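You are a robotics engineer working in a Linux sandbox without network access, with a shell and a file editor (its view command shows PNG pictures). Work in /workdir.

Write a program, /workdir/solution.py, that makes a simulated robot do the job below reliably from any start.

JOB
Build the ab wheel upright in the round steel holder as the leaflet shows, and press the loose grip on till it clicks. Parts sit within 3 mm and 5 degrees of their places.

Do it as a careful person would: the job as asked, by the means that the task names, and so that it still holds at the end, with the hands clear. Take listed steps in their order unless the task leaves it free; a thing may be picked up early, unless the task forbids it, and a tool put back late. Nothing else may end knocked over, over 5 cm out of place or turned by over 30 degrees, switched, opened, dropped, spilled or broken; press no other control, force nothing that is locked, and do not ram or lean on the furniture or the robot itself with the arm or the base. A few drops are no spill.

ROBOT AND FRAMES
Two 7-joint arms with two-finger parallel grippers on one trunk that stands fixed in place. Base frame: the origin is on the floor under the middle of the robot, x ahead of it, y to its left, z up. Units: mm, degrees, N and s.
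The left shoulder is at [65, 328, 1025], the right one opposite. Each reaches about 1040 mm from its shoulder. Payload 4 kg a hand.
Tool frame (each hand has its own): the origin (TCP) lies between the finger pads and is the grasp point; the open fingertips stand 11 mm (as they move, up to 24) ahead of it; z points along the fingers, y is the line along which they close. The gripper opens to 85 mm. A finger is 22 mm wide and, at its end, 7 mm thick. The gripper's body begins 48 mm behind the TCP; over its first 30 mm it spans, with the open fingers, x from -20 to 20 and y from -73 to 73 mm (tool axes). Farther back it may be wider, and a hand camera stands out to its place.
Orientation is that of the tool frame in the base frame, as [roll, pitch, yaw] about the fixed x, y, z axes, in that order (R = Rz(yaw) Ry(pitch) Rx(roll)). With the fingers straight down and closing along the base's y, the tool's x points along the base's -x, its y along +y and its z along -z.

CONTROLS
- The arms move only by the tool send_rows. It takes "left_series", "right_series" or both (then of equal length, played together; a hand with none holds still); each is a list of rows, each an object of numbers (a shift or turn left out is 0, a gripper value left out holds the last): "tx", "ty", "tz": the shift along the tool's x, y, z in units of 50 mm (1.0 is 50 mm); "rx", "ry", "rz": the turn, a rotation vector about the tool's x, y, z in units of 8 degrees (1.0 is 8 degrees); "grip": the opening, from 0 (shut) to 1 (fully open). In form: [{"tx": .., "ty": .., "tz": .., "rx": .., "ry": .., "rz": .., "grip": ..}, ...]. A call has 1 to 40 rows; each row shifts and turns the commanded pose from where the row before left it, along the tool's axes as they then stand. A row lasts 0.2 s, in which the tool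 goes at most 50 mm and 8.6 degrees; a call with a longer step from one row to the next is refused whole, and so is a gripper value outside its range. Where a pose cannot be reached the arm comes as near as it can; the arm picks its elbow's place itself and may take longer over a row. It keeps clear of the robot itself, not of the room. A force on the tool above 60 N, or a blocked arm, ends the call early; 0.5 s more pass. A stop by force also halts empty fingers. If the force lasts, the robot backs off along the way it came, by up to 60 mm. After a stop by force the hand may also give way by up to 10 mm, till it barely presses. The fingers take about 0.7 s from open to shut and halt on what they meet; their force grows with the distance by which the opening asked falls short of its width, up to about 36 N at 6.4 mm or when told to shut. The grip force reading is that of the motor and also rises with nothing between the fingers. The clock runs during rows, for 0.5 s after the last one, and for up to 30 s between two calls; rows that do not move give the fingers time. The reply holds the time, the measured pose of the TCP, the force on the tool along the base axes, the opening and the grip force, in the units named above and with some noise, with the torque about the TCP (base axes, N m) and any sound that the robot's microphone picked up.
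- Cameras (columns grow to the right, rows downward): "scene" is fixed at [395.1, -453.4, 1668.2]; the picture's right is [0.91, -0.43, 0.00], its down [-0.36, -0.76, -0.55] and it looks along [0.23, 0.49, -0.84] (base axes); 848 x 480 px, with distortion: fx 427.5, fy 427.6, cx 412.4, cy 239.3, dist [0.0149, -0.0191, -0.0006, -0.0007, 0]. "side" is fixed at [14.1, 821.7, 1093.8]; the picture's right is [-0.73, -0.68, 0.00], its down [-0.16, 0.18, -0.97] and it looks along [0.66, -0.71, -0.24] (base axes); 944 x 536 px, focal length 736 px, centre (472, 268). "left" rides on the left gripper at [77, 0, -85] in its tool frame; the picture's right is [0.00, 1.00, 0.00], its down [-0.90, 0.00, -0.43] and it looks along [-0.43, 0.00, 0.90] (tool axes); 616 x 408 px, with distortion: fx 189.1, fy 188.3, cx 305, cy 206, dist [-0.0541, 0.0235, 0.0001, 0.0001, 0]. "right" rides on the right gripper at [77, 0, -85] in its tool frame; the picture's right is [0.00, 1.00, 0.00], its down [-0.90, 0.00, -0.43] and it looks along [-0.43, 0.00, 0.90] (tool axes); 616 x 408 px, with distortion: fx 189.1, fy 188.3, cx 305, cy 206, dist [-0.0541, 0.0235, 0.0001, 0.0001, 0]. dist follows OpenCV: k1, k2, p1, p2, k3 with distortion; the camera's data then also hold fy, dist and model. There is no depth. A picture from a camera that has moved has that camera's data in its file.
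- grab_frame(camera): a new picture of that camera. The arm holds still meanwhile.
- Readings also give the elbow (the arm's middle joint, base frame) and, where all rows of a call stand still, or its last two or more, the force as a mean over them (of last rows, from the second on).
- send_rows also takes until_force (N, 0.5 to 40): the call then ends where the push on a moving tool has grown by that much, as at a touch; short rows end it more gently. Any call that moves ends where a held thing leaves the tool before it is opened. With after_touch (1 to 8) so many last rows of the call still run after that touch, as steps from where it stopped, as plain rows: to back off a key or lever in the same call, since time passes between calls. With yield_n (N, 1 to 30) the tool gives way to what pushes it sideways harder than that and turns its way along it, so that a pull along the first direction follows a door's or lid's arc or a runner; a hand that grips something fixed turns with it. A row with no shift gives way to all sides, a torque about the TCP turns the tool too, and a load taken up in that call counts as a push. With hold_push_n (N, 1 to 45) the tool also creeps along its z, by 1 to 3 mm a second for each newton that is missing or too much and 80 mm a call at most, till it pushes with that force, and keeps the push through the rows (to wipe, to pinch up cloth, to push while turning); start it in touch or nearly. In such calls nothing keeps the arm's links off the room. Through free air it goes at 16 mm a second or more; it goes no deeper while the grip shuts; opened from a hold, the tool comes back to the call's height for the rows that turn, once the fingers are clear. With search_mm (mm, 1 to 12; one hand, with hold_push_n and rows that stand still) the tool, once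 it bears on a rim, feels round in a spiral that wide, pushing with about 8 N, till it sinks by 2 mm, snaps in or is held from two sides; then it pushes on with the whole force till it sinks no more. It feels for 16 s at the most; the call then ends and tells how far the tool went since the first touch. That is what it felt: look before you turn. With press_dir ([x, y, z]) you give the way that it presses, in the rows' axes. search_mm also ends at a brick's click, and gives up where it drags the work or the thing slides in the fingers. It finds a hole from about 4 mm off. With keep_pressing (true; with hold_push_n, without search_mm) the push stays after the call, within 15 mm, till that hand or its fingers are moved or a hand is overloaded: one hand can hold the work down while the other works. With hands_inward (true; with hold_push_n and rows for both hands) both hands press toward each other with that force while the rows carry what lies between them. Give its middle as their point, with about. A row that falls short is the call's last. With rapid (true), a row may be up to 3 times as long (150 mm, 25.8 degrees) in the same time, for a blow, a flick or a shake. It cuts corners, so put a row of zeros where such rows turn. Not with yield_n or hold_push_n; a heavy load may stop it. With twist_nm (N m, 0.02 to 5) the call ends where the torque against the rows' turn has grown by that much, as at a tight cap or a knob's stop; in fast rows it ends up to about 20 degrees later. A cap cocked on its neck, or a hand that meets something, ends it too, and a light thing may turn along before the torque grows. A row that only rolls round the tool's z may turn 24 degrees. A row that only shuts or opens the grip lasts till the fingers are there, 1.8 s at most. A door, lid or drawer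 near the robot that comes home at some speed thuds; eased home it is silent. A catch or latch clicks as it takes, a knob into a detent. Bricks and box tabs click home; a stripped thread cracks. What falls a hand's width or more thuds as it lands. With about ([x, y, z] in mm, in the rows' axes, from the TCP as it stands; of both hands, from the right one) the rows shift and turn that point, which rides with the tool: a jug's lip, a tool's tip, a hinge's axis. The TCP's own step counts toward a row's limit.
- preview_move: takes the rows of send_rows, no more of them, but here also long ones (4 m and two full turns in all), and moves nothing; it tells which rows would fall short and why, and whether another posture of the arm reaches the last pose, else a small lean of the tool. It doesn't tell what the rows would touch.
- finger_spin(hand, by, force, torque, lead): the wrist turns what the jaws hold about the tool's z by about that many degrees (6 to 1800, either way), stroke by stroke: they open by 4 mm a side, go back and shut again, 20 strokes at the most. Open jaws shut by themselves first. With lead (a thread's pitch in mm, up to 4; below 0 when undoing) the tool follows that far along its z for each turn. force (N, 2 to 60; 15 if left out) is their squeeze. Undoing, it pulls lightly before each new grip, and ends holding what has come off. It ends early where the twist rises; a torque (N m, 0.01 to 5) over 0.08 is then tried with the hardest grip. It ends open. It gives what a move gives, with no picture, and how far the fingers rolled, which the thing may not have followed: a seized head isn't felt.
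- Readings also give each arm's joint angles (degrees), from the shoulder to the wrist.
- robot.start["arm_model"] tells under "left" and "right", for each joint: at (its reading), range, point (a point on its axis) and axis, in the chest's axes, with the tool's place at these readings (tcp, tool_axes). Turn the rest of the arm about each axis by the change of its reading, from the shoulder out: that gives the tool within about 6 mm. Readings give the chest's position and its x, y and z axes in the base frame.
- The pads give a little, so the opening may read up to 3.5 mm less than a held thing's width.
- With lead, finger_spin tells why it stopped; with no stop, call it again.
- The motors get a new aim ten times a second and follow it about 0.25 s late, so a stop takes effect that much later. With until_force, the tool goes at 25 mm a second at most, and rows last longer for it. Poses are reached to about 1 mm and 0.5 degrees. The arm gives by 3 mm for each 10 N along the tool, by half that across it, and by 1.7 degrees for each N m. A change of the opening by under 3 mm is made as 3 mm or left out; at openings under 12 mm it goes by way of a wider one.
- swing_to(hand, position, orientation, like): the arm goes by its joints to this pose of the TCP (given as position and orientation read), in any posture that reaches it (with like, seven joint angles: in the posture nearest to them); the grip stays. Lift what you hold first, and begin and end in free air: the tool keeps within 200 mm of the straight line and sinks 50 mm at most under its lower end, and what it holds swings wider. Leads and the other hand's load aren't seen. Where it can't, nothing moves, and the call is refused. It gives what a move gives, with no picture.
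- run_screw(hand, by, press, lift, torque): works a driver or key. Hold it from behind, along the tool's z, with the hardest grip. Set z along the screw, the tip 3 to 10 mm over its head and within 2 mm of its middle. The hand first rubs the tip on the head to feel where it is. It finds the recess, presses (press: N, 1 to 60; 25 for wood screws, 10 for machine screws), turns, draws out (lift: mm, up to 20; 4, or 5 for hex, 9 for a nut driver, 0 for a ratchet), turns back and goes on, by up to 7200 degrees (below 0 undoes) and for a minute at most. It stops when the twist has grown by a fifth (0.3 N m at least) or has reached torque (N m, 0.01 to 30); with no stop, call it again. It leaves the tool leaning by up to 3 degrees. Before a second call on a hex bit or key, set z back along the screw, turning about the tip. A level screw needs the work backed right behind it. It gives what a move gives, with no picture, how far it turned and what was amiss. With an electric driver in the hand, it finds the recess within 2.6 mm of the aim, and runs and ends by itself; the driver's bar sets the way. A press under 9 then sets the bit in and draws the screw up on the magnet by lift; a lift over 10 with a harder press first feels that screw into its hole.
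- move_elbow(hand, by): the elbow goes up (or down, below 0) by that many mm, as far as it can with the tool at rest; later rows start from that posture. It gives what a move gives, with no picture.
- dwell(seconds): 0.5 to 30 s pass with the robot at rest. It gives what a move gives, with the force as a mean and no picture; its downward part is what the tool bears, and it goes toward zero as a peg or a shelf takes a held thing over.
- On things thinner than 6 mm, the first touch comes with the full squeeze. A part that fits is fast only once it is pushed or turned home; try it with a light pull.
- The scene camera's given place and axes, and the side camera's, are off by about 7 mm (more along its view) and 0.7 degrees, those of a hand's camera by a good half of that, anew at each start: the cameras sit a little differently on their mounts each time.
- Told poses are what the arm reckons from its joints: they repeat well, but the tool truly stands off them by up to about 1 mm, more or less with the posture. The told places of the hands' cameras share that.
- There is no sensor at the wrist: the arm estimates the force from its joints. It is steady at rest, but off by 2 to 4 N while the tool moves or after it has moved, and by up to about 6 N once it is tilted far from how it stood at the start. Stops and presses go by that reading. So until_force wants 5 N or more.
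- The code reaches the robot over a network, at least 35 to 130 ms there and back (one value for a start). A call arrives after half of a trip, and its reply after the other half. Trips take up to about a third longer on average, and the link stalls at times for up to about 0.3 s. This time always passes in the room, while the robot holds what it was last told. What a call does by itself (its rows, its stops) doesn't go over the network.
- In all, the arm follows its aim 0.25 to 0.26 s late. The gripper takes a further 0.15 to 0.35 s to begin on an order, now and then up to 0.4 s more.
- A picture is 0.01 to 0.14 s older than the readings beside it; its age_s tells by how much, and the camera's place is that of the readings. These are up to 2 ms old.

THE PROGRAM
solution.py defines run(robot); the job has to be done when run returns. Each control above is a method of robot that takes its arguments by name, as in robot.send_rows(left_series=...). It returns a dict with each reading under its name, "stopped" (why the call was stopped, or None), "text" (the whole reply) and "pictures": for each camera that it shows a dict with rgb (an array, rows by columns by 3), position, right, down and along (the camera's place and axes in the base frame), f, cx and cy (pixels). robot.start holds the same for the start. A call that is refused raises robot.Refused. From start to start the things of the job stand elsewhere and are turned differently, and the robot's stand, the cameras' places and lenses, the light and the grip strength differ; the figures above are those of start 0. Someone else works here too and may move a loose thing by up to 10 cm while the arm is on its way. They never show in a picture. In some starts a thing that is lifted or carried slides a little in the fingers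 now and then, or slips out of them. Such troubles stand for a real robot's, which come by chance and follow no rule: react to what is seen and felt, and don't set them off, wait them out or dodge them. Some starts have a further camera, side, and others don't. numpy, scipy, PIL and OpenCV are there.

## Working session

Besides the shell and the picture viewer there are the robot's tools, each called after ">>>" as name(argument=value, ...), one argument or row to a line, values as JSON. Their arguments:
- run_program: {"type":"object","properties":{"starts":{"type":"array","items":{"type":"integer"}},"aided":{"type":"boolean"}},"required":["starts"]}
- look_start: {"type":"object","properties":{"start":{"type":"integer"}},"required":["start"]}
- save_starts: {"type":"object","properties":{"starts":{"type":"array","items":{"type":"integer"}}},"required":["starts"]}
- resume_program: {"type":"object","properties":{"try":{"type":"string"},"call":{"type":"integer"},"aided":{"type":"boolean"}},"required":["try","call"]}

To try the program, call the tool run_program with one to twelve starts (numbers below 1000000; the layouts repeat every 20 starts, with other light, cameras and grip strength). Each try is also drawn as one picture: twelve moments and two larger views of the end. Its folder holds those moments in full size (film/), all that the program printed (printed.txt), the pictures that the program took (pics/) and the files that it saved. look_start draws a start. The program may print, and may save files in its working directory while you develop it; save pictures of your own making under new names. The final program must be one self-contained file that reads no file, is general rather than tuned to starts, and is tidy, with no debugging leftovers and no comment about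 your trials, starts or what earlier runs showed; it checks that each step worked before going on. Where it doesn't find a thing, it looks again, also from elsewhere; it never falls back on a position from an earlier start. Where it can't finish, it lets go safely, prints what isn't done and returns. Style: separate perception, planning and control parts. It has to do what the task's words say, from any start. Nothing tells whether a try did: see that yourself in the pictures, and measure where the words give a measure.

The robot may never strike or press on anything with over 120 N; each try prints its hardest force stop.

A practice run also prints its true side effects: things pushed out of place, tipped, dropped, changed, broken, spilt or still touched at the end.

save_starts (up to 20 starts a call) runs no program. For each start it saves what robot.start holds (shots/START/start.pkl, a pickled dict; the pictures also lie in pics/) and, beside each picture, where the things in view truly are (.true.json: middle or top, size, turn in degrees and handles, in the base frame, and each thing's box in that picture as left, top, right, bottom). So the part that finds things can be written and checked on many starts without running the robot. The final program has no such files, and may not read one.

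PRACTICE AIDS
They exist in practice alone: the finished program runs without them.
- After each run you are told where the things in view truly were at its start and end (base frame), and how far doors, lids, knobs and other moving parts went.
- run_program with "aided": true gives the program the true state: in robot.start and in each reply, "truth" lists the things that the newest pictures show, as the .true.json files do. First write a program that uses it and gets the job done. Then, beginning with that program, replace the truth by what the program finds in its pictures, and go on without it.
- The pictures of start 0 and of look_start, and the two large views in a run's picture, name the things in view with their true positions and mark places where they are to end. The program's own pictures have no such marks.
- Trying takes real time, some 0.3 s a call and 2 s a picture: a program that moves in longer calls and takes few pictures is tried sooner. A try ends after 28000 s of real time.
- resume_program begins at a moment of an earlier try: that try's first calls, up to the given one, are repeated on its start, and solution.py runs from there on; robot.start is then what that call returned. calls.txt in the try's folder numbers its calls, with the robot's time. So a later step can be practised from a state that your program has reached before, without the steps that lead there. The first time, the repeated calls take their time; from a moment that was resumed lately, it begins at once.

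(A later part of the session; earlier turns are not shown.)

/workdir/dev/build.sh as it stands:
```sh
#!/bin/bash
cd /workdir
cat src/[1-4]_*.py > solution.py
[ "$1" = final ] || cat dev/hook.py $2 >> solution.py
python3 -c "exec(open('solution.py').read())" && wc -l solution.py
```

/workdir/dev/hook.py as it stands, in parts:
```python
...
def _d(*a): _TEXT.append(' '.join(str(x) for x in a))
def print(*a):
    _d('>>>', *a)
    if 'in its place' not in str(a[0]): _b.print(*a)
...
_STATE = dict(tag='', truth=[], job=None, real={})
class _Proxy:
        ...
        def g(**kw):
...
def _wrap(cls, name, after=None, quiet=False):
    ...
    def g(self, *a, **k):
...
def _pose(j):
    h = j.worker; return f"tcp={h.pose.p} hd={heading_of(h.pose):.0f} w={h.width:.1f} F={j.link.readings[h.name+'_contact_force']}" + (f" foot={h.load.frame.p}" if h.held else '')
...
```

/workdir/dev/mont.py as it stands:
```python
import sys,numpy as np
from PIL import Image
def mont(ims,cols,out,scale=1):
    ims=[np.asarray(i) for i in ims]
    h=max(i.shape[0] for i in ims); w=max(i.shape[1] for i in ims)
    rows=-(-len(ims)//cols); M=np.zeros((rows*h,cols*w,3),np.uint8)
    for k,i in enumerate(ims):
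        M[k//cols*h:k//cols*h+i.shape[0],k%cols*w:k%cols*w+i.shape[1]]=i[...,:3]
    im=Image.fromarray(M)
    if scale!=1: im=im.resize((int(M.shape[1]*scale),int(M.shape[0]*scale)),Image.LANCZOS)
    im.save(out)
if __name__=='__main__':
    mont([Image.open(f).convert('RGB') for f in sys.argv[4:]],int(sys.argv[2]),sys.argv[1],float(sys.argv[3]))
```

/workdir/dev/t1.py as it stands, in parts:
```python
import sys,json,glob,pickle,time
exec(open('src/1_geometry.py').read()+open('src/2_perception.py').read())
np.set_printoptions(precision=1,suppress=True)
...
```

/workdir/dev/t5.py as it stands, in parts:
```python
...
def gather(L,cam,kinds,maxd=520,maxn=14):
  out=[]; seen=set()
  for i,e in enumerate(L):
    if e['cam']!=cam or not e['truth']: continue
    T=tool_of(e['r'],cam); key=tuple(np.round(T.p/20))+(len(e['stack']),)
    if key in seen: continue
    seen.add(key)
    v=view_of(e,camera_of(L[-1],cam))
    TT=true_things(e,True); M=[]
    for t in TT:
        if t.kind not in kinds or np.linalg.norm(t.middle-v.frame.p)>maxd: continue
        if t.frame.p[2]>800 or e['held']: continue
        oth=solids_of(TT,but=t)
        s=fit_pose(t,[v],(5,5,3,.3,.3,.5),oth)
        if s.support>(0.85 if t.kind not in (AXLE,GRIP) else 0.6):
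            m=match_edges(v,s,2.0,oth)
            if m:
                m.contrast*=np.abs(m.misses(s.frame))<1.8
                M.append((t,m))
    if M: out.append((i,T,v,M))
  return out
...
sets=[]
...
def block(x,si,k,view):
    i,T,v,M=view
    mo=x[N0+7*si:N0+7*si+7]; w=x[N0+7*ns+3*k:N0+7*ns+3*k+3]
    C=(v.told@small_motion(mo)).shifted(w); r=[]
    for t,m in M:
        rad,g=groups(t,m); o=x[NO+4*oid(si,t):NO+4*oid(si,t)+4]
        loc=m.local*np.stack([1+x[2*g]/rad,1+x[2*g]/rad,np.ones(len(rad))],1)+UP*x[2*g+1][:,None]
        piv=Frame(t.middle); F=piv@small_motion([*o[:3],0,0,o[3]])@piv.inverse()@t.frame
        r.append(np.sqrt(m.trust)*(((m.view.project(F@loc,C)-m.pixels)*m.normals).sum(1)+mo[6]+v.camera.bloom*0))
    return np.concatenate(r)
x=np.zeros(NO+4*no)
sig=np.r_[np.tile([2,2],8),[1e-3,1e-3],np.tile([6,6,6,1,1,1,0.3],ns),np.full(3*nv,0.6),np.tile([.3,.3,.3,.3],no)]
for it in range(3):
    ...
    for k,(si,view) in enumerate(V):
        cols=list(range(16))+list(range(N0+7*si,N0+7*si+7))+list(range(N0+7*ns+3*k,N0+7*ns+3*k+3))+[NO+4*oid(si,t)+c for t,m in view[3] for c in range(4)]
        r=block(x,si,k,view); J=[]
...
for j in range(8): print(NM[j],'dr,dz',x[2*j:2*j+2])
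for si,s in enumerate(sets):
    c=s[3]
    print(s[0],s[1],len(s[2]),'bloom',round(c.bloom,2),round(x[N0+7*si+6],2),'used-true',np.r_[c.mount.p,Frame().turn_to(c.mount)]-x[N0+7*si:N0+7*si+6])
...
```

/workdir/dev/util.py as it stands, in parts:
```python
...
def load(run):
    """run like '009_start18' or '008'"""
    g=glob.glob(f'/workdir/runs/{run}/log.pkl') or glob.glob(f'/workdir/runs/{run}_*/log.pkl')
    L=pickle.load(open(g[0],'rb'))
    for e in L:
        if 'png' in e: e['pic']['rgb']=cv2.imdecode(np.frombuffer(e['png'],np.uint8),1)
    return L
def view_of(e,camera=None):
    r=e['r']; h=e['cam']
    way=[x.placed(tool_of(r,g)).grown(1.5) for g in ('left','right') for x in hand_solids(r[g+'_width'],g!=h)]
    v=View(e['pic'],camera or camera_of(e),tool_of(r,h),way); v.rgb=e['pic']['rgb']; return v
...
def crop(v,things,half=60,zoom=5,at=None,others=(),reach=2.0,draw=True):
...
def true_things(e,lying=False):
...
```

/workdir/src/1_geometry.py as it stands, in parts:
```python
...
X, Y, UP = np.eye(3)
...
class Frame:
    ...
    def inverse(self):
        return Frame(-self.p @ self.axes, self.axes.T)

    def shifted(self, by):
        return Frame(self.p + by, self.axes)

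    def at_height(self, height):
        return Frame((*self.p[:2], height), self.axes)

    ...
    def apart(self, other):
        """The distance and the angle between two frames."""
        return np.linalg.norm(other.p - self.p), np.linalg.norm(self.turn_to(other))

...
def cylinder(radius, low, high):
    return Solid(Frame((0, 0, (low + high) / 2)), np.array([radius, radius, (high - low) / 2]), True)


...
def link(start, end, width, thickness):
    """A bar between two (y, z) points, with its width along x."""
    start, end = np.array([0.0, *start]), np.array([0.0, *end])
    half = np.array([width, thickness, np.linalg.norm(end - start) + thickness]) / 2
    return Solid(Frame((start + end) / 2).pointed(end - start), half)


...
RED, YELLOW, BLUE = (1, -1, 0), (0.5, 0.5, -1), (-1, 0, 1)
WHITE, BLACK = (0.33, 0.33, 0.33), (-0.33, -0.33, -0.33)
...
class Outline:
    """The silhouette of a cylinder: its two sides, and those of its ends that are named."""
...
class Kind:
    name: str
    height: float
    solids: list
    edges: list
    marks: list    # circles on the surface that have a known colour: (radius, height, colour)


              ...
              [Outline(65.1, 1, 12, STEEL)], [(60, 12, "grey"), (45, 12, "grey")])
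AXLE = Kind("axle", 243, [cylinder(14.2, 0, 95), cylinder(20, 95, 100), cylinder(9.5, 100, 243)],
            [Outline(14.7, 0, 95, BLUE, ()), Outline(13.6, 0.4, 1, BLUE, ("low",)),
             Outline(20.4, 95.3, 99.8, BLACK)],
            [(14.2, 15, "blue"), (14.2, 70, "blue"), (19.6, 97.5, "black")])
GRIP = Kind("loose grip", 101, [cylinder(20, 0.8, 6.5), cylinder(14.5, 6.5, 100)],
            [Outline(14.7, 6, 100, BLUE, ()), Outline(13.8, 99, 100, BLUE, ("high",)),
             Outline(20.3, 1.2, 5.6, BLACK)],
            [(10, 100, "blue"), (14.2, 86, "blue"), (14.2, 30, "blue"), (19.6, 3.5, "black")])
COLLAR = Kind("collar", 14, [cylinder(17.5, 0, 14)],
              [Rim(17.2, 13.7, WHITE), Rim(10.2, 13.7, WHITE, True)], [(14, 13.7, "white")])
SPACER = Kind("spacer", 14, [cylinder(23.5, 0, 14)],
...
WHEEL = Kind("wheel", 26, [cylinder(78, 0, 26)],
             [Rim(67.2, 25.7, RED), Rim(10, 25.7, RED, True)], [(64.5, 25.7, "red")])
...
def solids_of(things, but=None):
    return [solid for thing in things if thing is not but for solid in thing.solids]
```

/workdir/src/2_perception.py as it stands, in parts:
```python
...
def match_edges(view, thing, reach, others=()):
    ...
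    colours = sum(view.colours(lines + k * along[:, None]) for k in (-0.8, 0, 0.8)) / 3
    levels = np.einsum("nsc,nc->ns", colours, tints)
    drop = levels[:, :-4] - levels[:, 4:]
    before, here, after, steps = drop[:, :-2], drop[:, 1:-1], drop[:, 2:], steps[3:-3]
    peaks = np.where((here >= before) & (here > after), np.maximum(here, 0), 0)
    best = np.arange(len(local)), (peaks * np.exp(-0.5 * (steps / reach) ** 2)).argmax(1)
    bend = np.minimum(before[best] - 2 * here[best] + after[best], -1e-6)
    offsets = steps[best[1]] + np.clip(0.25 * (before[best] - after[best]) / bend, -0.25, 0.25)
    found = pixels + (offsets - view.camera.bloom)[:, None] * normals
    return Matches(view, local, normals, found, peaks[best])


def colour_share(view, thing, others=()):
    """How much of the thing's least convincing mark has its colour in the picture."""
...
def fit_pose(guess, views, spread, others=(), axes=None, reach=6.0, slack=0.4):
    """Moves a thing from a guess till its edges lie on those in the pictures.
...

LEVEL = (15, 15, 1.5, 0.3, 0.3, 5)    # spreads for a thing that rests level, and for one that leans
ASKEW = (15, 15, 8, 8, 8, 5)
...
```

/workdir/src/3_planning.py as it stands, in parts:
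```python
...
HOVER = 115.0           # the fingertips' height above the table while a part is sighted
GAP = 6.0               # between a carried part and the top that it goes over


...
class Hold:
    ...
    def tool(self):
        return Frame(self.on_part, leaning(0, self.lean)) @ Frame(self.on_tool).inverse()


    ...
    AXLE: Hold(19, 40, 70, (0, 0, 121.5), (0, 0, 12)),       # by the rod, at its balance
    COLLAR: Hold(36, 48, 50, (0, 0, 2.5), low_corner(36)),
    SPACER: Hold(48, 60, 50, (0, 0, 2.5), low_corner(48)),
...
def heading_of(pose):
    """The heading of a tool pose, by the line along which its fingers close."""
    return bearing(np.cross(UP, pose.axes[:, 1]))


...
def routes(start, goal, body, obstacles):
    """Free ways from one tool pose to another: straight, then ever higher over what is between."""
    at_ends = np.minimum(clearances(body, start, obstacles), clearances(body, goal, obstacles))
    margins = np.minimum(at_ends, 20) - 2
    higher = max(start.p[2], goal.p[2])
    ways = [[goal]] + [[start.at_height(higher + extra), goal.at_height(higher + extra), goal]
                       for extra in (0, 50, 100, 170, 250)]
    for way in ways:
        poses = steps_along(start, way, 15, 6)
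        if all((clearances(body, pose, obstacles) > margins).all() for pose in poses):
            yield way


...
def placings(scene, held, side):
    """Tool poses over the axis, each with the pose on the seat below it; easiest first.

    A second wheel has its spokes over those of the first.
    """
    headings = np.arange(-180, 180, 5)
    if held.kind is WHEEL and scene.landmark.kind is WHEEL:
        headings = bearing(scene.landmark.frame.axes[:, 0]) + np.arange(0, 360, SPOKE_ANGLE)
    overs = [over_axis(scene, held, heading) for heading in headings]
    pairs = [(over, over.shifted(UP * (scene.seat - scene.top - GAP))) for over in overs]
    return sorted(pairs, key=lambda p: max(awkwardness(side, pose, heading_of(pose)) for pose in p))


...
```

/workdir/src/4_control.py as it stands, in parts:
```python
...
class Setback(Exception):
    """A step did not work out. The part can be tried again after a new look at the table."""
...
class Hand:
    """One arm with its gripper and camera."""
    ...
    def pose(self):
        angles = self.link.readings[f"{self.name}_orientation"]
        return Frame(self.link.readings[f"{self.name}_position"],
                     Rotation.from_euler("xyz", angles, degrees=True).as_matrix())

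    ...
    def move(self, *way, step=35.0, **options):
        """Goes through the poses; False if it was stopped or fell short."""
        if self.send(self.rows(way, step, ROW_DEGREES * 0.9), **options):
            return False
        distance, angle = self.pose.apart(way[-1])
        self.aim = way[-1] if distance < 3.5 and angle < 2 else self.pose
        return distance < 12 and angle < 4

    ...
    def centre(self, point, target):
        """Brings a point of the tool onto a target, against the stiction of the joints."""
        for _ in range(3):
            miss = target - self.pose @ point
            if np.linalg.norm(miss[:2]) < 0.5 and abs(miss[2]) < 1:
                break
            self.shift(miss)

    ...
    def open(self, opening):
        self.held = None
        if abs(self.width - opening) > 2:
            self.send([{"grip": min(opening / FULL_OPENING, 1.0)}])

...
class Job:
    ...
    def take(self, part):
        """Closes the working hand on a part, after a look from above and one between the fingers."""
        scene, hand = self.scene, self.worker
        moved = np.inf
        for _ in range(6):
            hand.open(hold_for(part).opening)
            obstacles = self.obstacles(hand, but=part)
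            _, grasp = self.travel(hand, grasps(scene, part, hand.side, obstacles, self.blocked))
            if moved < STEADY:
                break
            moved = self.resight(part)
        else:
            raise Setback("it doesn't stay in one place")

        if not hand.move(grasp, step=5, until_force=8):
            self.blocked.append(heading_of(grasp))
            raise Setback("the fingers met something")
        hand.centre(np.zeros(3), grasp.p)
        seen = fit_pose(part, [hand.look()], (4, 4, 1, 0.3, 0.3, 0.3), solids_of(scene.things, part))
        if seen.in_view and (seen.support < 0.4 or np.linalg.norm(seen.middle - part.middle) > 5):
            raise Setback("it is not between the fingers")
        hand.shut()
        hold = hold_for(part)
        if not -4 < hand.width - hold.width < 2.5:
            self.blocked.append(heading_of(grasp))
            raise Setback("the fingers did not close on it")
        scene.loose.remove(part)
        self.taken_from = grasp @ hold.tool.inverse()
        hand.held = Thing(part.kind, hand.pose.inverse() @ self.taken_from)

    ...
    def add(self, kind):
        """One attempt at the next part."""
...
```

View /workdir/v/a1.png

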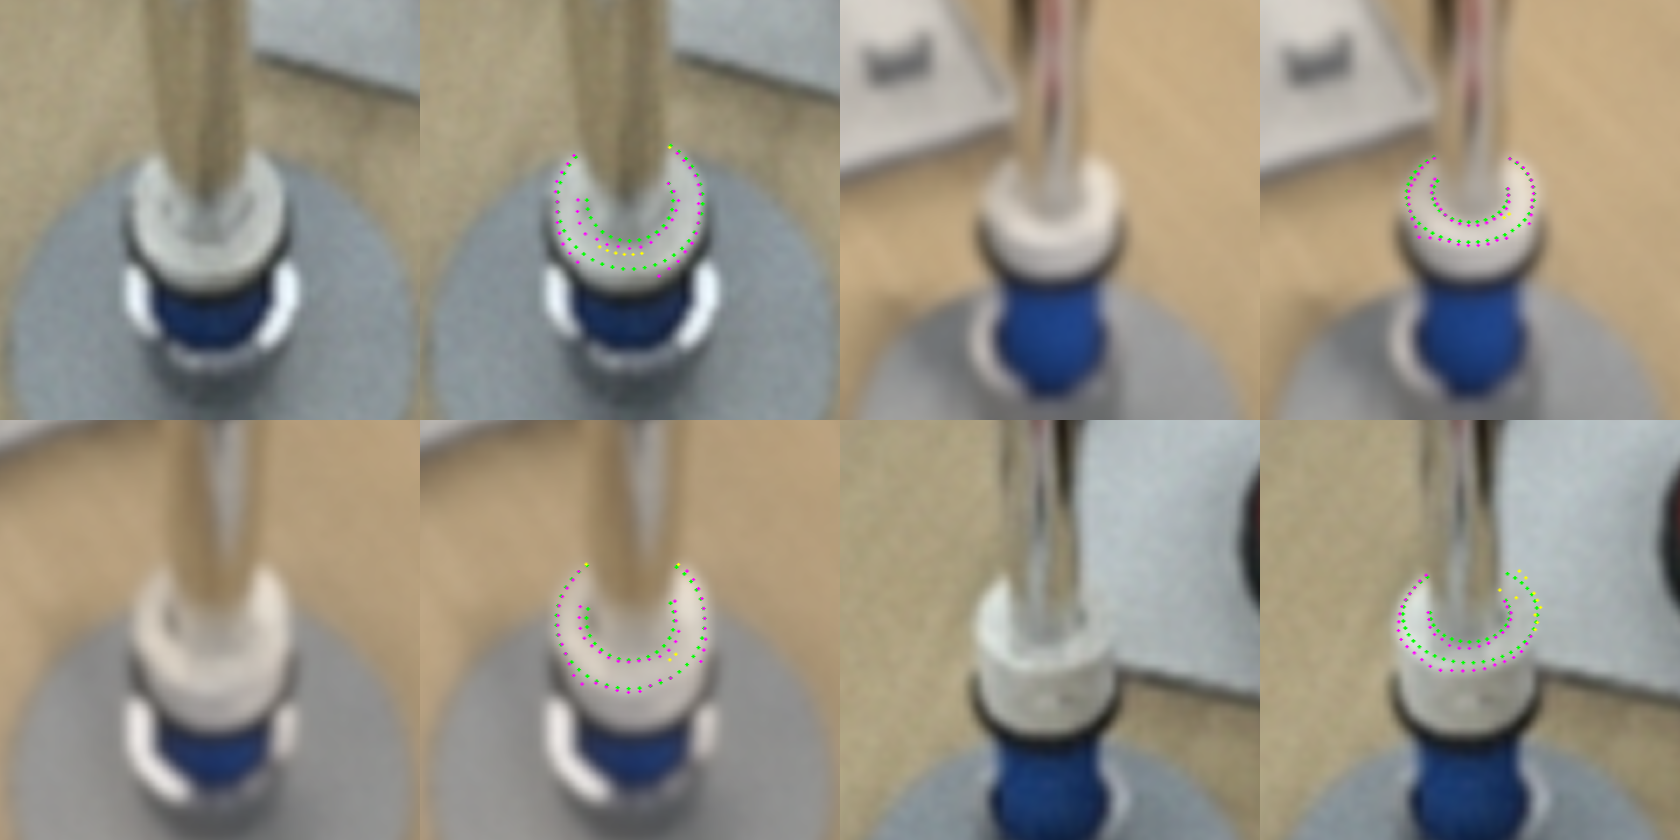

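```bash
cd /workdir; cat > dev/a1.py <<'EOF'
from util import *
ims=[]
for run in ('011_start22','012_start50'):
  L=load(run)
  for i,e in enumerate(L):
    if e['tag'] in('resight:7','take:7') or i==11:
        v=view_of(e); TT=true_things(e); g=[t for t in TT if t.kind is GRIP][0]
        a=fit_pose(g,[v],LEVEL,solids_of(TT,g)); b=fit_pose(g,[v],ASKEW,solids_of(TT,g))
        print(run,i,e['tag'],'level %.2f'%a.support,a.middle-g.middle,'askew %.2f'%b.support,b.middle-g.middle, round(colour_share(v,a),2))
        half={'r':50,'t':100}.get(e['tag'][0],33)
        ims.append(crop(v,[a],half,200//half,reach=3))
mont(ims,4,'/workdir/v/a1.png')
EOF
python3 dev/a1.py
```

```text
011_start22 11 survey:1 level 1.00 [-1.29  1.5  -0.15] askew 1.00 [-1.18  1.32 -0.7 ] 1.0
011_start22 53 resight:7 level 0.96 [ 0.13 -1.03  2.82] askew 1.00 [-0.2  -1.63  9.86] 0.94
011_start22 54 resight:7 level 0.95 [-0.13 -1.33  2.57] askew 1.00 [-0.32 -1.67  8.33] 0.88
011_start22 55 take:7 level 0.94 [ 0.03 -1.56  2.41] askew 0.95 [-0.   -1.62  3.03] 1.0
012_start50 11 survey:1 level 1.00 [-0.7  -0.74 -0.27] askew 1.00 [-0.99 -2.12 -4.33] 1.0
012_start50 52 resight:7 level 0.97 [-0.56 -0.92  2.42] askew 1.00 [-0.69 -1.24  6.96] 1.0
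012_start50 53 take:7 level 0.88 [-0.34 -1.36  1.91] askew 0.92 [-0.35 -1.41  2.41] 1.0
```

View /workdir/v/a1.png

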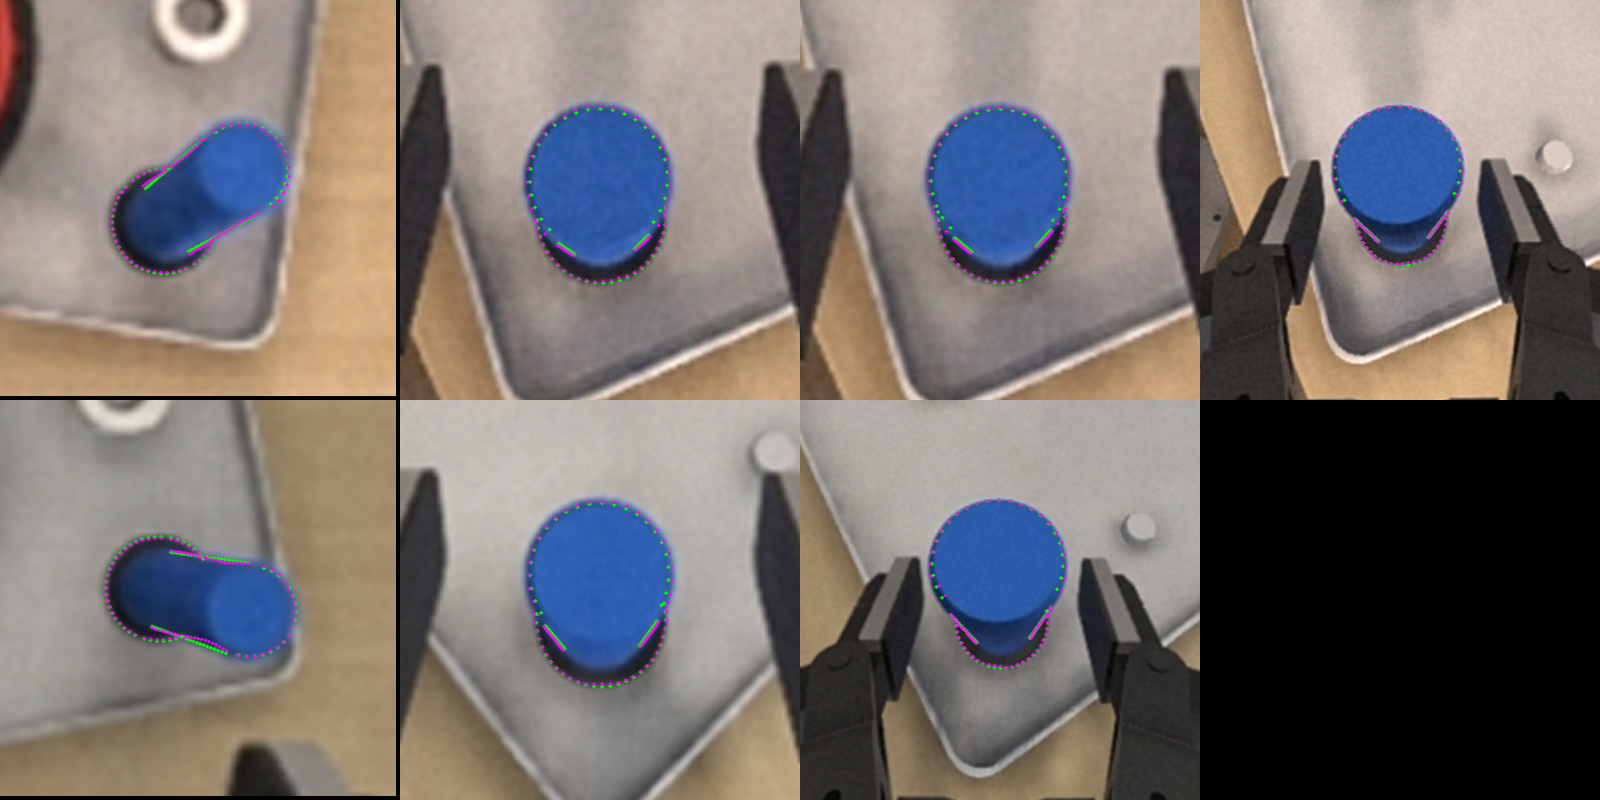

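```bash
cd /workdir; python3 - <<'EOF'
s=open('dev/t5.py').read()
s=s.replace("N0=18","N0=22").replace("+mo[6]+v.camera.bloom*0))","+mo[6]+np.where(g==8,0,np.where(g%4<2,x[18],x[19]))))")
s=s.replace("[1e-3,1e-3],np.tile([6","[1e-3,1e-3,1,1,1,1],np.tile([6").replace("cols=list(range(16))+","cols=list(range(16))+[18,19]+")
s=s.replace("for si,s in enumerate(sets):\n    c=s[3]","print('px bias blue, black',x[18:20])\nfor si,s in enumerate(sets[:0]):\n    c=s[3]")
s=s.replace("if t.frame.p[2]>800 or e['held']: continue","if (t.frame.p[2]>800 and t.kind not in (GRIP,WHEEL)) or e['held']: continue")
s=s.replace("reach=","reach=").replace("s=fit_pose(t,[v],(5,5,3,.3,.3,.5),oth)","s=fit_pose(t,[v],(5,5,1,.3,.3,.5),oth)")
open('dev/t5.py','w').write(s)
EOF
time python3 dev/t5.py 012_start{32,39,41,45,47,48,50,52} 011_start{22,33}
```

```text
axle side dr,dz [0.36 1.1 ]
axle end dr,dz [0.19 0.01]
axle fl low dr,dz [0.14 0.1 ]
axle fl high dr,dz [0.17 0.62]
grip side dr,dz [ 0.58 -3.29]
grip end dr,dz [ 0.73 -0.39]
grip fl low dr,dz [ 0.33 -0.69]
grip fl high dr,dz [ 0.53 -0.18]
px bias blue, black [-0.31 -0.31]
wobble [0.38 0.41 0.35]
real	1m15.055s
user	1m30.599s
sys	0m2.385s
```

```bash
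cd /workdir; python3 - <<'EOF'
p='src/1_geometry.py'; s=open(p).read()
i=s.index('AXLE = Kind('); j=s.index('COLLAR = Kind(')
s=s[:i]+'''AXLE = Kind("axle", 243, [cylinder(14.2, 0, 95), cylinder(20, 95, 100), cylinder(9.5, 100, 243)],
            [Outline(15.1, 0, 95, BLUE, ()), Outline(13.8, 0.4, 1, BLUE, ("low",)),
             Outline(20.6, 95.4, 100.4, BLACK)],
            [(14.2, 15, "blue"), (14.2, 70, "blue"), (19.6, 97.5, "black")], bright=False)
GRIP = Kind("loose grip", 101, [cylinder(20, 0.8, 5.5), cylinder(14.5, 5.5, 99.5)],
            [Outline(15.2, 6, 100, BLUE, ()), Outline(14.6, 99, 99.7, BLUE, ("high",)),
             Outline(20.7, 0.5, 5.4, BLACK)],
            [(10, 100, "blue"), (14.2, 86, "blue"), (14.2, 30, "blue"), (19.6, 3, "black")],
            bright=False)
'''+s[j:]
s=s.replace('''    marks: list    # circles on the surface that have a known colour: (radius, height, colour)
''','''    marks: list            # circles on the surface of a known colour: (radius, height, colour)
    bright: bool = True    # a camera's blur widens what is bright
''')
open(p,'w').write(s)
p='src/2_perception.py'; s=open(p).read()
s=s.replace("(offsets - view.camera.bloom)[:, None]","(offsets - view.camera.bloom * thing.kind.bright)[:, None]")
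s=s.replace("LEVEL = (15, 15, 1.5, 0.3, 0.3, 5)  ","LEVEL = (15, 15, 1.0, 0.3, 0.3, 5)  ")
open(p,'w').write(s)
p='src/3_planning.py'; s=open(p).read()
s=s.replace('''GAP = 6.0               # between a carried part and the top that it goes over
''','''HEADROOM = 40.0         # for a part that arrives over the stack, and may have slid in the fingers
GAP = 6.0               # for a part that has been measured there
''')
s=s.replace("(0, 0, 2.5), low_corner","(0, 0, 3.2), low_corner")
s=s.replace("margins = np.minimum(at_ends, 20) - 2","margins = np.minimum(at_ends, 32) - 2")
s=s.replace('''    pairs = [(over, over.shifted(UP * (scene.seat - scene.top - GAP))) for over in overs]
''','''    pairs = [(over.shifted(UP * (HEADROOM - GAP)), over.shifted(UP * (scene.seat - scene.top - GAP)))
             for over in overs]
''')
open(p,'w').write(s)
p='src/4_control.py'; s=open(p).read()
s=s.replace('''        if not hand.move(grasp, step=5, until_force=8):
            self.blocked.append(heading_of(grasp))
            raise Setback("the fingers met something")
        hand.centre(np.zeros(3), grasp.p)
''','''        if not hand.move(grasp, step=5, until_force=8):
            if hand.pose.apart(grasp)[0] > 4:
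                self.blocked.append(heading_of(grasp))
                raise Setback("the fingers met something")
            grasp = grasp.at_height(hand.pose.p[2] + 1.5)
        hand.centre(np.zeros(3), grasp.p)
''')
s=s.replace('''        self.taken_from = grasp @ hold.tool.inverse()
''','''        self.taken_from = (grasp @ hold.tool.inverse()).at_height(part.frame.p[2])
''')
open(p,'w').write(s)
EOF
cat > dev/inject.py <<'EOF'

# ---- fault injection (development only)
import random as _random
_INJ = dict(armed=None, done=set(), rng=None)
_PLAN = globals().get('_PLAN', None)
def _plan(job):
    if _INJ['rng'] is None:
        _INJ['rng'] = r = _random.Random(int(abs(sum(job.link.robot.start['left_joint angles'])) * 10) + _SEED)
        _INJ['first'] = r.choice(_FIRST)
    return _INJ['rng']
_send = Hand.send
def _send2(self, rows, **options):
    job = _STATE['job']; n = len(job.scene.stack); tag = _STATE['tag'].split(':')[0]
    if self.held and n not in _INJ['done']:
        r = _plan(job)
        kind = _INJ.setdefault(('k', n), r.choice(_WHERE))
        hit = None
        if n >= _INJ['first']:
            if kind == 'lift' and tag == 'lift': hit = max(len(rows) - 2, 0)
            if kind == 'carry' and tag == 'thread' and len(rows) > 5 and 'until_force' not in options: hit = r.randrange(0, len(rows) - 2)
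            if kind == 'over' and tag == 'thread' and 'until_force' in options: hit = 0
            if kind == 'rod' and tag == 'lower': hit = 1
        if hit is not None:
            _INJ['done'].add(n)
            rows = [dict(x) for x in rows] + [{}] * 5
            rows = [dict(x) for x in rows]
            rows[hit]['grip'] = min((self.width + 9) / 85, 1); rows[hit + 3]['grip'] = 0.0
            _d(f'>>> INJECT {kind} {self.held.kind.name} row {hit}/{len(rows) - 5}')
            rows = rows[:hit + 5]
            options = {}
            _send(self, rows + [{}] * 3) if False else None
            return _send(self, rows + [{}] * 3, **options)
    return _send(self, rows, **options)
Hand.send = _send2
_wrap(Job, 'lift', lambda j, a, o: _pose(j))
EOF
cat > dev/cfg.py <<'EOF'

_SEED = 1; _FIRST = [1, 2, 3, 4, 5, 6, 7, 1, 3]; _WHERE = ['lift', 'carry', 'carry', 'carry', 'rod']
EOF
cat dev/cfg.py dev/inject.py > dev/extra.py; dev/build.sh dev dev/extra.py; python3 dev/a1.py
```

```text
1572 solution.py
011_start22 11 survey:1 level 1.00 [-1.4   1.6  -0.05] askew 1.00 [-1.66  1.92  0.99] 1.0
011_start22 53 resight:7 level 0.99 [ 0.19 -0.89  0.76] askew 0.99 [ 0.08 -1.05  3.54] 0.88
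011_start22 54 resight:7 level 0.98 [-0.09 -1.2   0.65] askew 0.99 [-0.2  -1.34  3.22] 0.88
011_start22 55 take:7 level 0.94 [ 0.19 -1.24  0.19] askew 0.96 [ 0.18 -1.25  0.36] 1.0
012_start50 11 survey:1 level 0.99 [-0.61 -0.58 -0.12] askew 0.99 [-0.76 -1.33 -2.31] 1.0
012_start50 52 resight:7 level 0.98 [-0.47 -0.82  0.51] askew 0.98 [-0.54 -0.94  2.46] 1.0
012_start50 53 take:7 level 0.94 [-0.23 -1.02 -0.11] askew 0.95 [-0.23 -1.02  0.  ] 1.0
```

>>> run_program(
  starts=[60,61,62,63,64,65,66,67,68,69],
  aided=true,
)

```text
start 60: the program ran to its end; ended at 350 s after 289 calls; force stops 0; side effects: none; picture: runs/013_start60/film.png
truly, at the start (base frame, mm): steel axle holder middle [584.0, 102.0, 791.0], turned -100.0 degrees; ab wheel axle middle [652.0, 384.0, 789.0], turned 0.0 degrees; collar middle [565.0, 481.0, 771.0], turned -90.0 degrees; spoked wheel middle [527.0, 345.0, 777.0], turned -90.0 degrees; spacer middle [485.0, 479.0, 771.0], turned -90.0 degrees; spoked wheel middle [533.0, -116.0, 777.0], turned -90.0 degrees; collar middle [571.0, -253.0, 771.0], turned -90.0 degrees; loose foam grip middle [491.0, -253.0, 814.0], turned -90.0 degrees; left ab wheel parts tray middle [565.0, 385.0, 774.0], turned -90.0 degrees; right ab wheel parts tray middle [571.0, -161.0, 772.0], turned -90.0 degrees
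truly, at the end (base frame, mm): steel axle holder middle [584.0, 102.0, 791.0], turned -100.0 degrees; ab wheel axle middle [585.0, 103.0, 895.0], turned -63.0 degrees; collar middle [584.0, 103.0, 882.0], turned -83.0 degrees; spoked wheel middle [584.0, 103.0, 902.0], turned -66.0 degrees; spacer middle [584.0, 104.0, 922.0], turned -86.0 degrees; spoked wheel middle [584.0, 103.0, 942.0], turned -125.0 degrees; collar middle [584.0, 103.0, 962.0], turned -106.0 degrees; loose foam grip middle [585.0, 103.0, 1020.0], turned -99.0 degrees; left ab wheel parts tray middle [565.0, 385.0, 774.0], turned -90.0 degrees; right ab wheel parts tray middle [571.0, -161.0, 772.0], turned -90.0 degrees
truly, parts that move: table box left latch turns from 0 (shut) to 150 (open) degrees: 148 at the start, 148 to 148 on the way, 148 at the end
The ab wheel is built.

start 61: the program ran to its end; ended at 398 s after 325 calls; force stops 0; side effects: none; picture: runs/013_start61/film.png
truly, at the start (base frame, mm): steel axle holder middle [585.0, 54.0, 791.0], turned -55.0 degrees; ab wheel axle middle [702.0, 334.0, 789.0], turned 0.0 degrees; collar middle [615.0, 431.0, 771.0], turned -90.0 degrees; spoked wheel middle [577.0, 295.0, 777.0], turned -90.0 degrees; spacer middle [535.0, 429.0, 771.0], turned -90.0 degrees; spoked wheel middle [577.0, -170.0, 777.0], turned -90.0 degrees; collar middle [615.0, -307.0, 771.0], turned -90.0 degrees; loose foam grip middle [535.0, -307.0, 814.0], turned -90.0 degrees; right ab wheel parts tray middle [615.0, -215.0, 772.0], turned -90.0 degrees; left ab wheel parts tray middle [615.0, 335.0, 774.0], turned -90.0 degrees
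truly, at the end (base frame, mm): steel axle holder middle [585.0, 54.0, 791.0], turned -55.0 degrees; ab wheel axle middle [584.0, 54.0, 895.0], turned -63.0 degrees; collar middle [584.0, 54.0, 882.0], turned -86.0 degrees; spoked wheel middle [585.0, 54.0, 902.0], turned -65.0 degrees; spacer middle [585.0, 54.0, 922.0], turned -85.0 degrees; spoked wheel middle [584.0, 54.0, 942.0], turned -125.0 degrees; collar middle [584.0, 54.0, 962.0], turned -107.0 degrees; loose foam grip middle [584.0, 54.0, 1020.0], turned -77.0 degrees; left ab wheel parts tray middle [615.0, 335.0, 774.0], turned -90.0 degrees; right ab wheel parts tray middle [615.0, -215.0, 772.0], turned -90.0 degrees
truly, parts that move: table box left latch turns from 0 (shut) to 150 (open) degrees: 148 at the start, 148 to 148 on the way, 148 at the end
loose grip: it slipped out of the fingers
The ab wheel is built.

start 62: the program ran to its end; ended at 484 s after 397 calls; force stops 0; side effects: none; picture: runs/013_start62/film.png
truly, at the start (base frame, mm): steel axle holder middle [657.0, -13.0, 791.0], turned 111.0 degrees; ab wheel axle middle [702.0, 234.0, 789.0], turned 0.0 degrees; collar middle [615.0, 331.0, 771.0], turned -90.0 degrees; spoked wheel middle [577.0, 195.0, 777.0], turned -90.0 degrees; spacer middle [535.0, 329.0, 771.0], turned -90.0 degrees; spoked wheel middle [583.0, -274.0, 777.0], turned -99.0 degrees; collar middle [599.0, -415.0, 771.0], turned -99.0 degrees; loose foam grip middle [520.0, -402.0, 814.0], turned -99.0 degrees; left ab wheel parts tray middle [615.0, 235.0, 774.0], turned -90.0 degrees; right ab wheel parts tray middle [613.0, -324.0, 772.0], turned -99.0 degrees
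truly, at the end (base frame, mm): steel axle holder middle [657.0, -13.0, 791.0], turned 111.0 degrees; ab wheel axle middle [656.0, -14.0, 895.0], turned -61.0 degrees; collar middle [656.0, -13.0, 882.0], turned -99.0 degrees; spoked wheel middle [656.0, -13.0, 902.0], turned -65.0 degrees; spacer middle [656.0, -14.0, 922.0], turned -85.0 degrees; spoked wheel middle [657.0, -13.0, 942.0], turned 56.0 degrees; collar middle [657.0, -14.0, 962.0], turned -116.0 degrees; loose foam grip middle [656.0, -14.0, 1020.0], turned -90.0 degrees; right ab wheel parts tray middle [613.0, -324.0, 772.0], turned -99.0 degrees; left ab wheel parts tray middle [615.0, 235.0, 774.0], turned -90.0 degrees
truly, parts that move: table box left latch turns from 0 (shut) to 150 (open) degrees: 148 at the start, 148 to 148 on the way, 148 at the end
wheel: it slipped out of the fingers
wheel: it slipped out of the fingers
collar: it slipped out of the fingers
The ab wheel is built.

start 63: the program ran to its end; ended at 547 s after 422 calls; force stops 0; side effects: none; picture: runs/013_start63/film.png
truly, at the start (base frame, mm): steel axle holder middle [466.0, -90.0, 791.0], turned -136.0 degrees; ab wheel axle middle [551.0, 180.0, 789.0], turned -2.0 degrees; collar middle [469.0, 279.0, 771.0], turned -92.0 degrees; spoked wheel middle [425.0, 145.0, 777.0], turned -92.0 degrees; spacer middle [389.0, 280.0, 771.0], turned -92.0 degrees; spoked wheel middle [428.0, -320.0, 777.0], turned -93.0 degrees; collar middle [460.0, -458.0, 771.0], turned -93.0 degrees; loose foam grip middle [380.0, -455.0, 814.0], turned -93.0 degrees; right ab wheel parts tray middle [464.0, -367.0, 772.0], turned -93.0 degrees; left ab wheel parts tray middle [465.0, 184.0,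 774.0], turned -92.0 degrees; ab wheel leaflet middle [791.0, -166.0, 893.0], turned -99.0 degrees
truly, at the end (base frame, mm): steel axle holder middle [466.0, -90.0, 791.0], turned -136.0 degrees; ab wheel axle middle [466.0, -91.0, 895.0], turned -79.0 degrees; collar middle [466.0, -90.0, 882.0], turned -88.0 degrees; spoked wheel middle [466.0, -90.0, 902.0], turned -66.0 degrees; spacer middle [466.0, -91.0, 922.0], turned -66.0 degrees; spoked wheel middle [466.0, -91.0, 942.0], turned -125.0 degrees; collar middle [453.0, -149.0, 962.0], turned 107.0 degrees; loose foam grip middle [380.0, -455.0, 814.0], turned -93.0 degrees; right ab wheel parts tray middle [464.0, -367.0, 772.0], turned -93.0 degrees; left ab wheel parts tray middle [465.0, 184.0, 774.0], turned -92.0 degrees
truly, parts that move: table box left latch turns from 0 (shut) to 150 (open) degrees: 148 at the start, 148 to 148 on the way, 148 at the end
wheel: it slipped out of the fingers
collar: it slipped out of the fingers
collar: it is not to be seen
collar: it is not to be seen
collar: it is not to be seen
collar: it is not to be seen
collar: it is not to be seen
Not finished: the collar could not be put on. Still to be put on: collar, loose grip.

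start 64: the program ran to its end; ended at 696 s after 539 calls; force stops 0; side effects: none; picture: runs/013_start64/film.png
truly, at the start (base frame, mm): steel axle holder middle [502.0, 25.0, 791.0], turned 180.0 degrees; ab wheel axle middle [602.0, 334.0, 789.0], turned 0.0 degrees; collar middle [515.0, 431.0, 771.0], turned -90.0 degrees; spoked wheel middle [477.0, 295.0, 777.0], turned -90.0 degrees; spacer middle [435.0, 429.0, 771.0], turned -90.0 degrees; spoked wheel middle [483.0, -167.0, 777.0], turned -93.0 degrees; collar middle [514.0, -306.0, 771.0], turned -93.0 degrees; loose foam grip middle [434.0, -302.0, 814.0], turned -93.0 degrees; left ab wheel parts tray middle [515.0, 335.0, 774.0], turned -90.0 degrees; right ab wheel parts tray middle [518.0, -214.0, 772.0], turned -93.0 degrees
truly, at the end (base frame, mm): steel axle holder middle [502.0, 25.0, 791.0], turned 180.0 degrees; ab wheel axle middle [503.0, 25.0, 895.0], turned -73.0 degrees; collar middle [502.0, 24.0, 882.0], turned -89.0 degrees; spoked wheel middle [503.0, 25.0, 902.0], turned -66.0 degrees; spacer middle [503.0, 25.0, 922.0], turned -102.0 degrees; spoked wheel middle [503.0, 25.0, 942.0], turned -125.0 degrees; collar middle [502.0, 24.0, 962.0], turned -101.0 degrees; loose foam grip middle [512.0, -263.0, 782.0], turned -124.0 degrees; left ab wheel parts tray middle [515.0, 334.0, 774.0], turned -90.0 degrees; right ab wheel parts tray middle [518.0, -215.0, 772.0], turned -93.0 degrees
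truly, parts that move: table box left latch turns from 0 (shut) to 150 (open) degrees: 148 at the start, 148 to 148 on the way, 148 at the end
wheel: it slipped out of the fingers
spacer: it slipped out of the fingers
wheel: it slipped out of the fingers
collar: it slipped out of the fingers
loose grip: it slipped out of the fingers
loose grip: the fingers did not close on it
loose grip: the fingers did not close on it
loose grip: the fingers did not close on it
loose grip: the fingers did not close on it
loose grip: the fingers did not close on it
Not finished: the loose grip could not be put on. Still to be put on: loose grip.

start 65: the program ran to its end; ended at 684 s after 481 calls; force stops 0; side effects: none; picture: runs/013_start65/film.png
truly, at the start (base frame, mm): steel axle holder middle [433.0, 30.0, 791.0], turned 110.0 degrees; ab wheel axle middle [564.0, 271.0, 789.0], turned -2.0 degrees; collar middle [482.0, 371.0, 771.0], turned -92.0 degrees; spoked wheel middle [438.0, 237.0, 777.0], turned -92.0 degrees; spacer middle [402.0, 373.0, 771.0], turned -92.0 degrees; spoked wheel middle [428.0, -225.0, 777.0], turned -93.0 degrees; collar middle [459.0, -364.0, 771.0], turned -93.0 degrees; loose foam grip middle [379.0, -360.0, 814.0], turned -93.0 degrees; left ab wheel parts tray middle [478.0, 275.0, 774.0], turned -92.0 degrees; right ab wheel parts tray middle [463.0, -272.0, 772.0], turned -93.0 degrees; ab wheel leaflet middle [792.0, -122.0, 893.0], turned -101.0 degrees
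truly, at the end (base frame, mm): steel axle holder middle [522.0, 0.0, 791.0], turned 104.0 degrees; ab wheel axle middle [522.0, -1.0, 895.0], turned -73.0 degrees; collar middle [521.0, -1.0, 882.0], turned -87.0 degrees; spoked wheel middle [521.0, -1.0, 902.0], turned -67.0 degrees; spacer middle [522.0, -2.0, 922.0], turned -89.0 degrees; spoked wheel middle [521.0, -1.0, 942.0], turned -126.0 degrees; collar middle [474.0, -182.0, 781.0], turned -101.0 degrees; loose foam grip middle [379.0, -360.0, 814.0], turned -93.0 degrees; right ab wheel parts tray middle [463.0, -272.0, 772.0], turned -93.0 degrees; left ab wheel parts tray middle [478.0, 275.0, 774.0], turned -92.0 degrees
truly, parts that move: table box left latch turns from 0 (shut) to 150 (open) degrees: 148 at the start, 148 to 148 on the way, 148 at the end
wheel: it slipped out of the fingers
spacer: it slipped out of the fingers
wheel: it slipped out of the fingers
collar: it slipped out of the fingers
collar: it is not to be seen
collar: it is not to be seen
collar: it is not to be seen
collar: it is not to be seen
collar: it is not to be seen
Not finished: the collar could not be put on. Still to be put on: collar, loose grip.

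start 66: the program ran to its end; ended at 403 s after 321 calls; force stops 0; side effects: none; picture: runs/013_start66/film.png
truly, at the start (base frame, mm): steel axle holder middle [453.0, -40.0, 791.0], turned -94.0 degrees; ab wheel axle middle [555.0, 232.0, 789.0], turned -1.0 degrees; collar middle [470.0, 330.0, 771.0], turned -91.0 degrees; spoked wheel middle [430.0, 194.0, 777.0], turned -91.0 degrees; spacer middle [390.0, 329.0, 771.0], turned -91.0 degrees; spoked wheel middle [435.0, -277.0, 777.0], turned -94.0 degrees; collar middle [464.0, -416.0, 771.0], turned -94.0 degrees; loose foam grip middle [384.0, -411.0, 814.0], turned -94.0 degrees; left ab wheel parts tray middle [469.0, 234.0, 774.0], turned -91.0 degrees; right ab wheel parts tray middle [470.0, -324.0, 772.0], turned -94.0 degrees; ab wheel leaflet middle [817.0, -178.0, 893.0], turned -89.0 degrees
truly, at the end (base frame, mm): steel axle holder middle [453.0, -40.0, 791.0], turned -94.0 degrees; ab wheel axle middle [454.0, -40.0, 895.0], turned -82.0 degrees; collar middle [453.0, -40.0, 882.0], turned -100.0 degrees; spoked wheel middle [454.0, -40.0, 902.0], turned -65.0 degrees; spacer middle [454.0, -40.0, 922.0], turned -85.0 degrees; spoked wheel middle [454.0, -40.0, 942.0], turned -126.0 degrees; collar middle [453.0, -40.0, 962.0], turned -112.0 degrees; loose foam grip middle [454.0, -41.0, 1020.0], turned -102.0 degrees; right ab wheel parts tray middle [470.0, -324.0, 772.0], turned -94.0 degrees; left ab wheel parts tray middle [468.0, 234.0, 774.0], turned -91.0 degrees
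truly, parts that move: table box left latch turns from 0 (shut) to 150 (open) degrees: 148 at the start, 148 to 148 on the way, 148 at the end
collar: it slipped out of the fingers
The ab wheel is built.

start 67: the program ran to its end; ended at 787 s after 623 calls; force stops 0; side effects: none; picture: runs/013_start67/film.png
truly, at the start (base frame, mm): steel axle holder middle [463.0, -20.0, 791.0], turned 71.0 degrees; ab wheel axle middle [561.0, 224.0, 789.0], turned -3.0 degrees; collar middle [479.0, 325.0, 771.0], turned -93.0 degrees; spoked wheel middle [434.0, 191.0, 777.0], turned -93.0 degrees; spacer middle [399.0, 327.0, 771.0], turned -93.0 degrees; spoked wheel middle [424.0, -275.0, 777.0], turned -94.0 degrees; collar middle [451.0, -414.0, 771.0], turned -94.0 degrees; loose foam grip middle [372.0, -408.0, 814.0], turned -94.0 degrees; ab wheel leaflet middle [759.0, -93.0, 893.0], turned -85.0 degrees; left ab wheel parts tray middle [474.0, 229.0, 774.0], turned -93.0 degrees; right ab wheel parts tray middle [459.0, -323.0, 772.0], turned -94.0 degrees
truly, at the end (base frame, mm): steel axle holder middle [463.0, -20.0, 791.0], turned 71.0 degrees; ab wheel axle middle [463.0, -19.0, 895.0], turned -82.0 degrees; collar middle [464.0, -19.0, 882.0], turned -111.0 degrees; spoked wheel middle [464.0, -19.0, 902.0], turned -66.0 degrees; spacer middle [464.0, -19.0, 922.0], turned -79.0 degrees; spoked wheel middle [463.0, -19.0, 942.0], turned 175.0 degrees; collar middle [463.0, -19.0, 962.0], turned -132.0 degrees; loose foam grip middle [403.0, -144.0, 783.0], turned 22.0 degrees; right ab wheel parts tray middle [459.0, -323.0, 772.0], turned -94.0 degrees; left ab wheel parts tray middle [474.0, 229.0, 774.0],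 turned -93.0 degrees
truly, parts that move: table box left latch turns from 0 (shut) to 150 (open) degrees: 148 at the start, 148 to 148 on the way, 148 at the end
wheel: it slipped out of the fingers
spacer: it slipped out of the fingers
wheel: it slipped out of the fingers
wheel: it slipped out of the fingers
wheel: the arm finds no way there
wheel: it slipped out of the fingers
collar: it slipped out of the fingers
loose grip: it slipped out of the fingers
loose grip: the arm finds no way there
loose grip: the arm finds no way there
loose grip: the arm finds no way there
loose grip: the arm finds no way there
loose grip: the arm finds no way there
Not finished: the loose grip could not be put on. Still to be put on: loose grip.

start 68: the program ran to its end; ended at 595 s after 492 calls; force stops 0; side effects: none; picture: runs/013_start68/film.png
truly, at the start (base frame, mm): steel axle holder middle [652.0, -63.0, 791.0], turned -123.0 degrees; ab wheel axle middle [702.0, 234.0, 789.0], turned 0.0 degrees; collar middle [615.0, 331.0, 771.0], turned -90.0 degrees; spoked wheel middle [577.0, 195.0, 777.0], turned -90.0 degrees; spacer middle [535.0, 329.0, 771.0], turned -90.0 degrees; spoked wheel middle [571.0, -275.0, 777.0], turned -89.0 degrees; collar middle [611.0, -412.0, 771.0], turned -89.0 degrees; loose foam grip middle [531.0, -413.0, 814.0], turned -89.0 degrees; left ab wheel parts tray middle [615.0, 235.0, 774.0], turned -90.0 degrees; right ab wheel parts tray middle [609.0, -320.0, 772.0], turned -89.0 degrees
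truly, at the end (base frame, mm): steel axle holder middle [652.0, -63.0, 791.0], turned -123.0 degrees; ab wheel axle middle [652.0, -63.0, 895.0], turned -63.0 degrees; collar middle [653.0, -63.0, 882.0], turned -99.0 degrees; spoked wheel middle [652.0, -63.0, 902.0], turned -65.0 degrees; spacer middle [652.0, -63.0, 922.0], turned -110.0 degrees; spoked wheel middle [653.0, -63.0, 942.0], turned -5.0 degrees; collar middle [652.0, -63.0, 962.0], turned 136.0 degrees; loose foam grip middle [539.0, -227.0, 782.0], turned -66.0 degrees; right ab wheel parts tray middle [611.0, -320.0, 772.0], turned -89.0 degrees; left ab wheel parts tray middle [615.0, 235.0, 774.0], turned -90.0 degrees
truly, parts that move: table box left latch turns from 0 (shut) to 150 (open) degrees: 148 at the start, 148 to 148 on the way, 148 at the end
spacer: it slipped out of the fingers
wheel: it slipped out of the fingers
wheel: it slipped out of the fingers
collar: it is not to be seen
collar: it slipped out of the fingers
loose grip: it slipped out of the fingers
loose grip: the arm finds no way there
loose grip: the arm finds no way there
loose grip: the arm finds no way there
loose grip: the arm finds no way there
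loose grip: the arm finds no way there
Not finished: the loose grip could not be put on. Still to be put on: loose grip.

start 69: the program ran to its end; ended at 701 s after 576 calls; force stops 0; side effects: none; picture: runs/013_start69/film.png
truly, at the start (base frame, mm): steel axle holder middle [599.0, 58.0, 791.0], turned 98.0 degrees; ab wheel axle middle [652.0, 334.0, 789.0], turned 0.0 degrees; collar middle [565.0, 431.0, 771.0], turned -90.0 degrees; spoked wheel middle [527.0, 295.0, 777.0], turned -90.0 degrees; spacer middle [485.0, 429.0, 771.0], turned -90.0 degrees; spoked wheel middle [527.0, -170.0, 777.0], turned -90.0 degrees; collar middle [565.0, -307.0, 771.0], turned -90.0 degrees; loose foam grip middle [485.0, -307.0, 814.0], turned -90.0 degrees; left ab wheel parts tray middle [565.0, 335.0, 774.0], turned -90.0 degrees; right ab wheel parts tray middle [565.0, -215.0, 772.0], turned -90.0 degrees
truly, at the end (base frame, mm): steel axle holder middle [599.0, 58.0, 791.0], turned 98.0 degrees; ab wheel axle middle [599.0, 59.0, 895.0], turned -63.0 degrees; collar middle [599.0, 58.0, 882.0], turned -92.0 degrees; spoked wheel middle [599.0, 58.0, 902.0], turned -65.0 degrees; spacer middle [599.0, 59.0, 922.0], turned -87.0 degrees; spoked wheel middle [599.0, 58.0, 942.0], turned -125.0 degrees; collar middle [599.0, 59.0, 962.0], turned -115.0 degrees; loose foam grip middle [518.0, -205.0, 814.0], turned -88.0 degrees; left ab wheel parts tray middle [565.0, 334.0, 774.0], turned -90.0 degrees; right ab wheel parts tray middle [565.0, -215.0, 772.0], turned -90.0 degrees
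truly, parts that move: table box left latch turns from 0 (shut) to 150 (open) degrees: 148 at the start, 148 to 148 on the way, 148 at the end
collar: it slipped out of the fingers
wheel: it slipped out of the fingers
spacer: it slipped out of the fingers
wheel: it slipped out of the fingers
collar: it slipped out of the fingers
loose grip: it slipped out of the fingers
loose grip: the fingers did not close on it
loose grip: the fingers did not close on it
loose grip: the fingers did not close on it
loose grip: the fingers did not close on it
loose grip: the fingers did not close on it
Not finished: the loose grip could not be put on. Still to be put on: loose grip.
```

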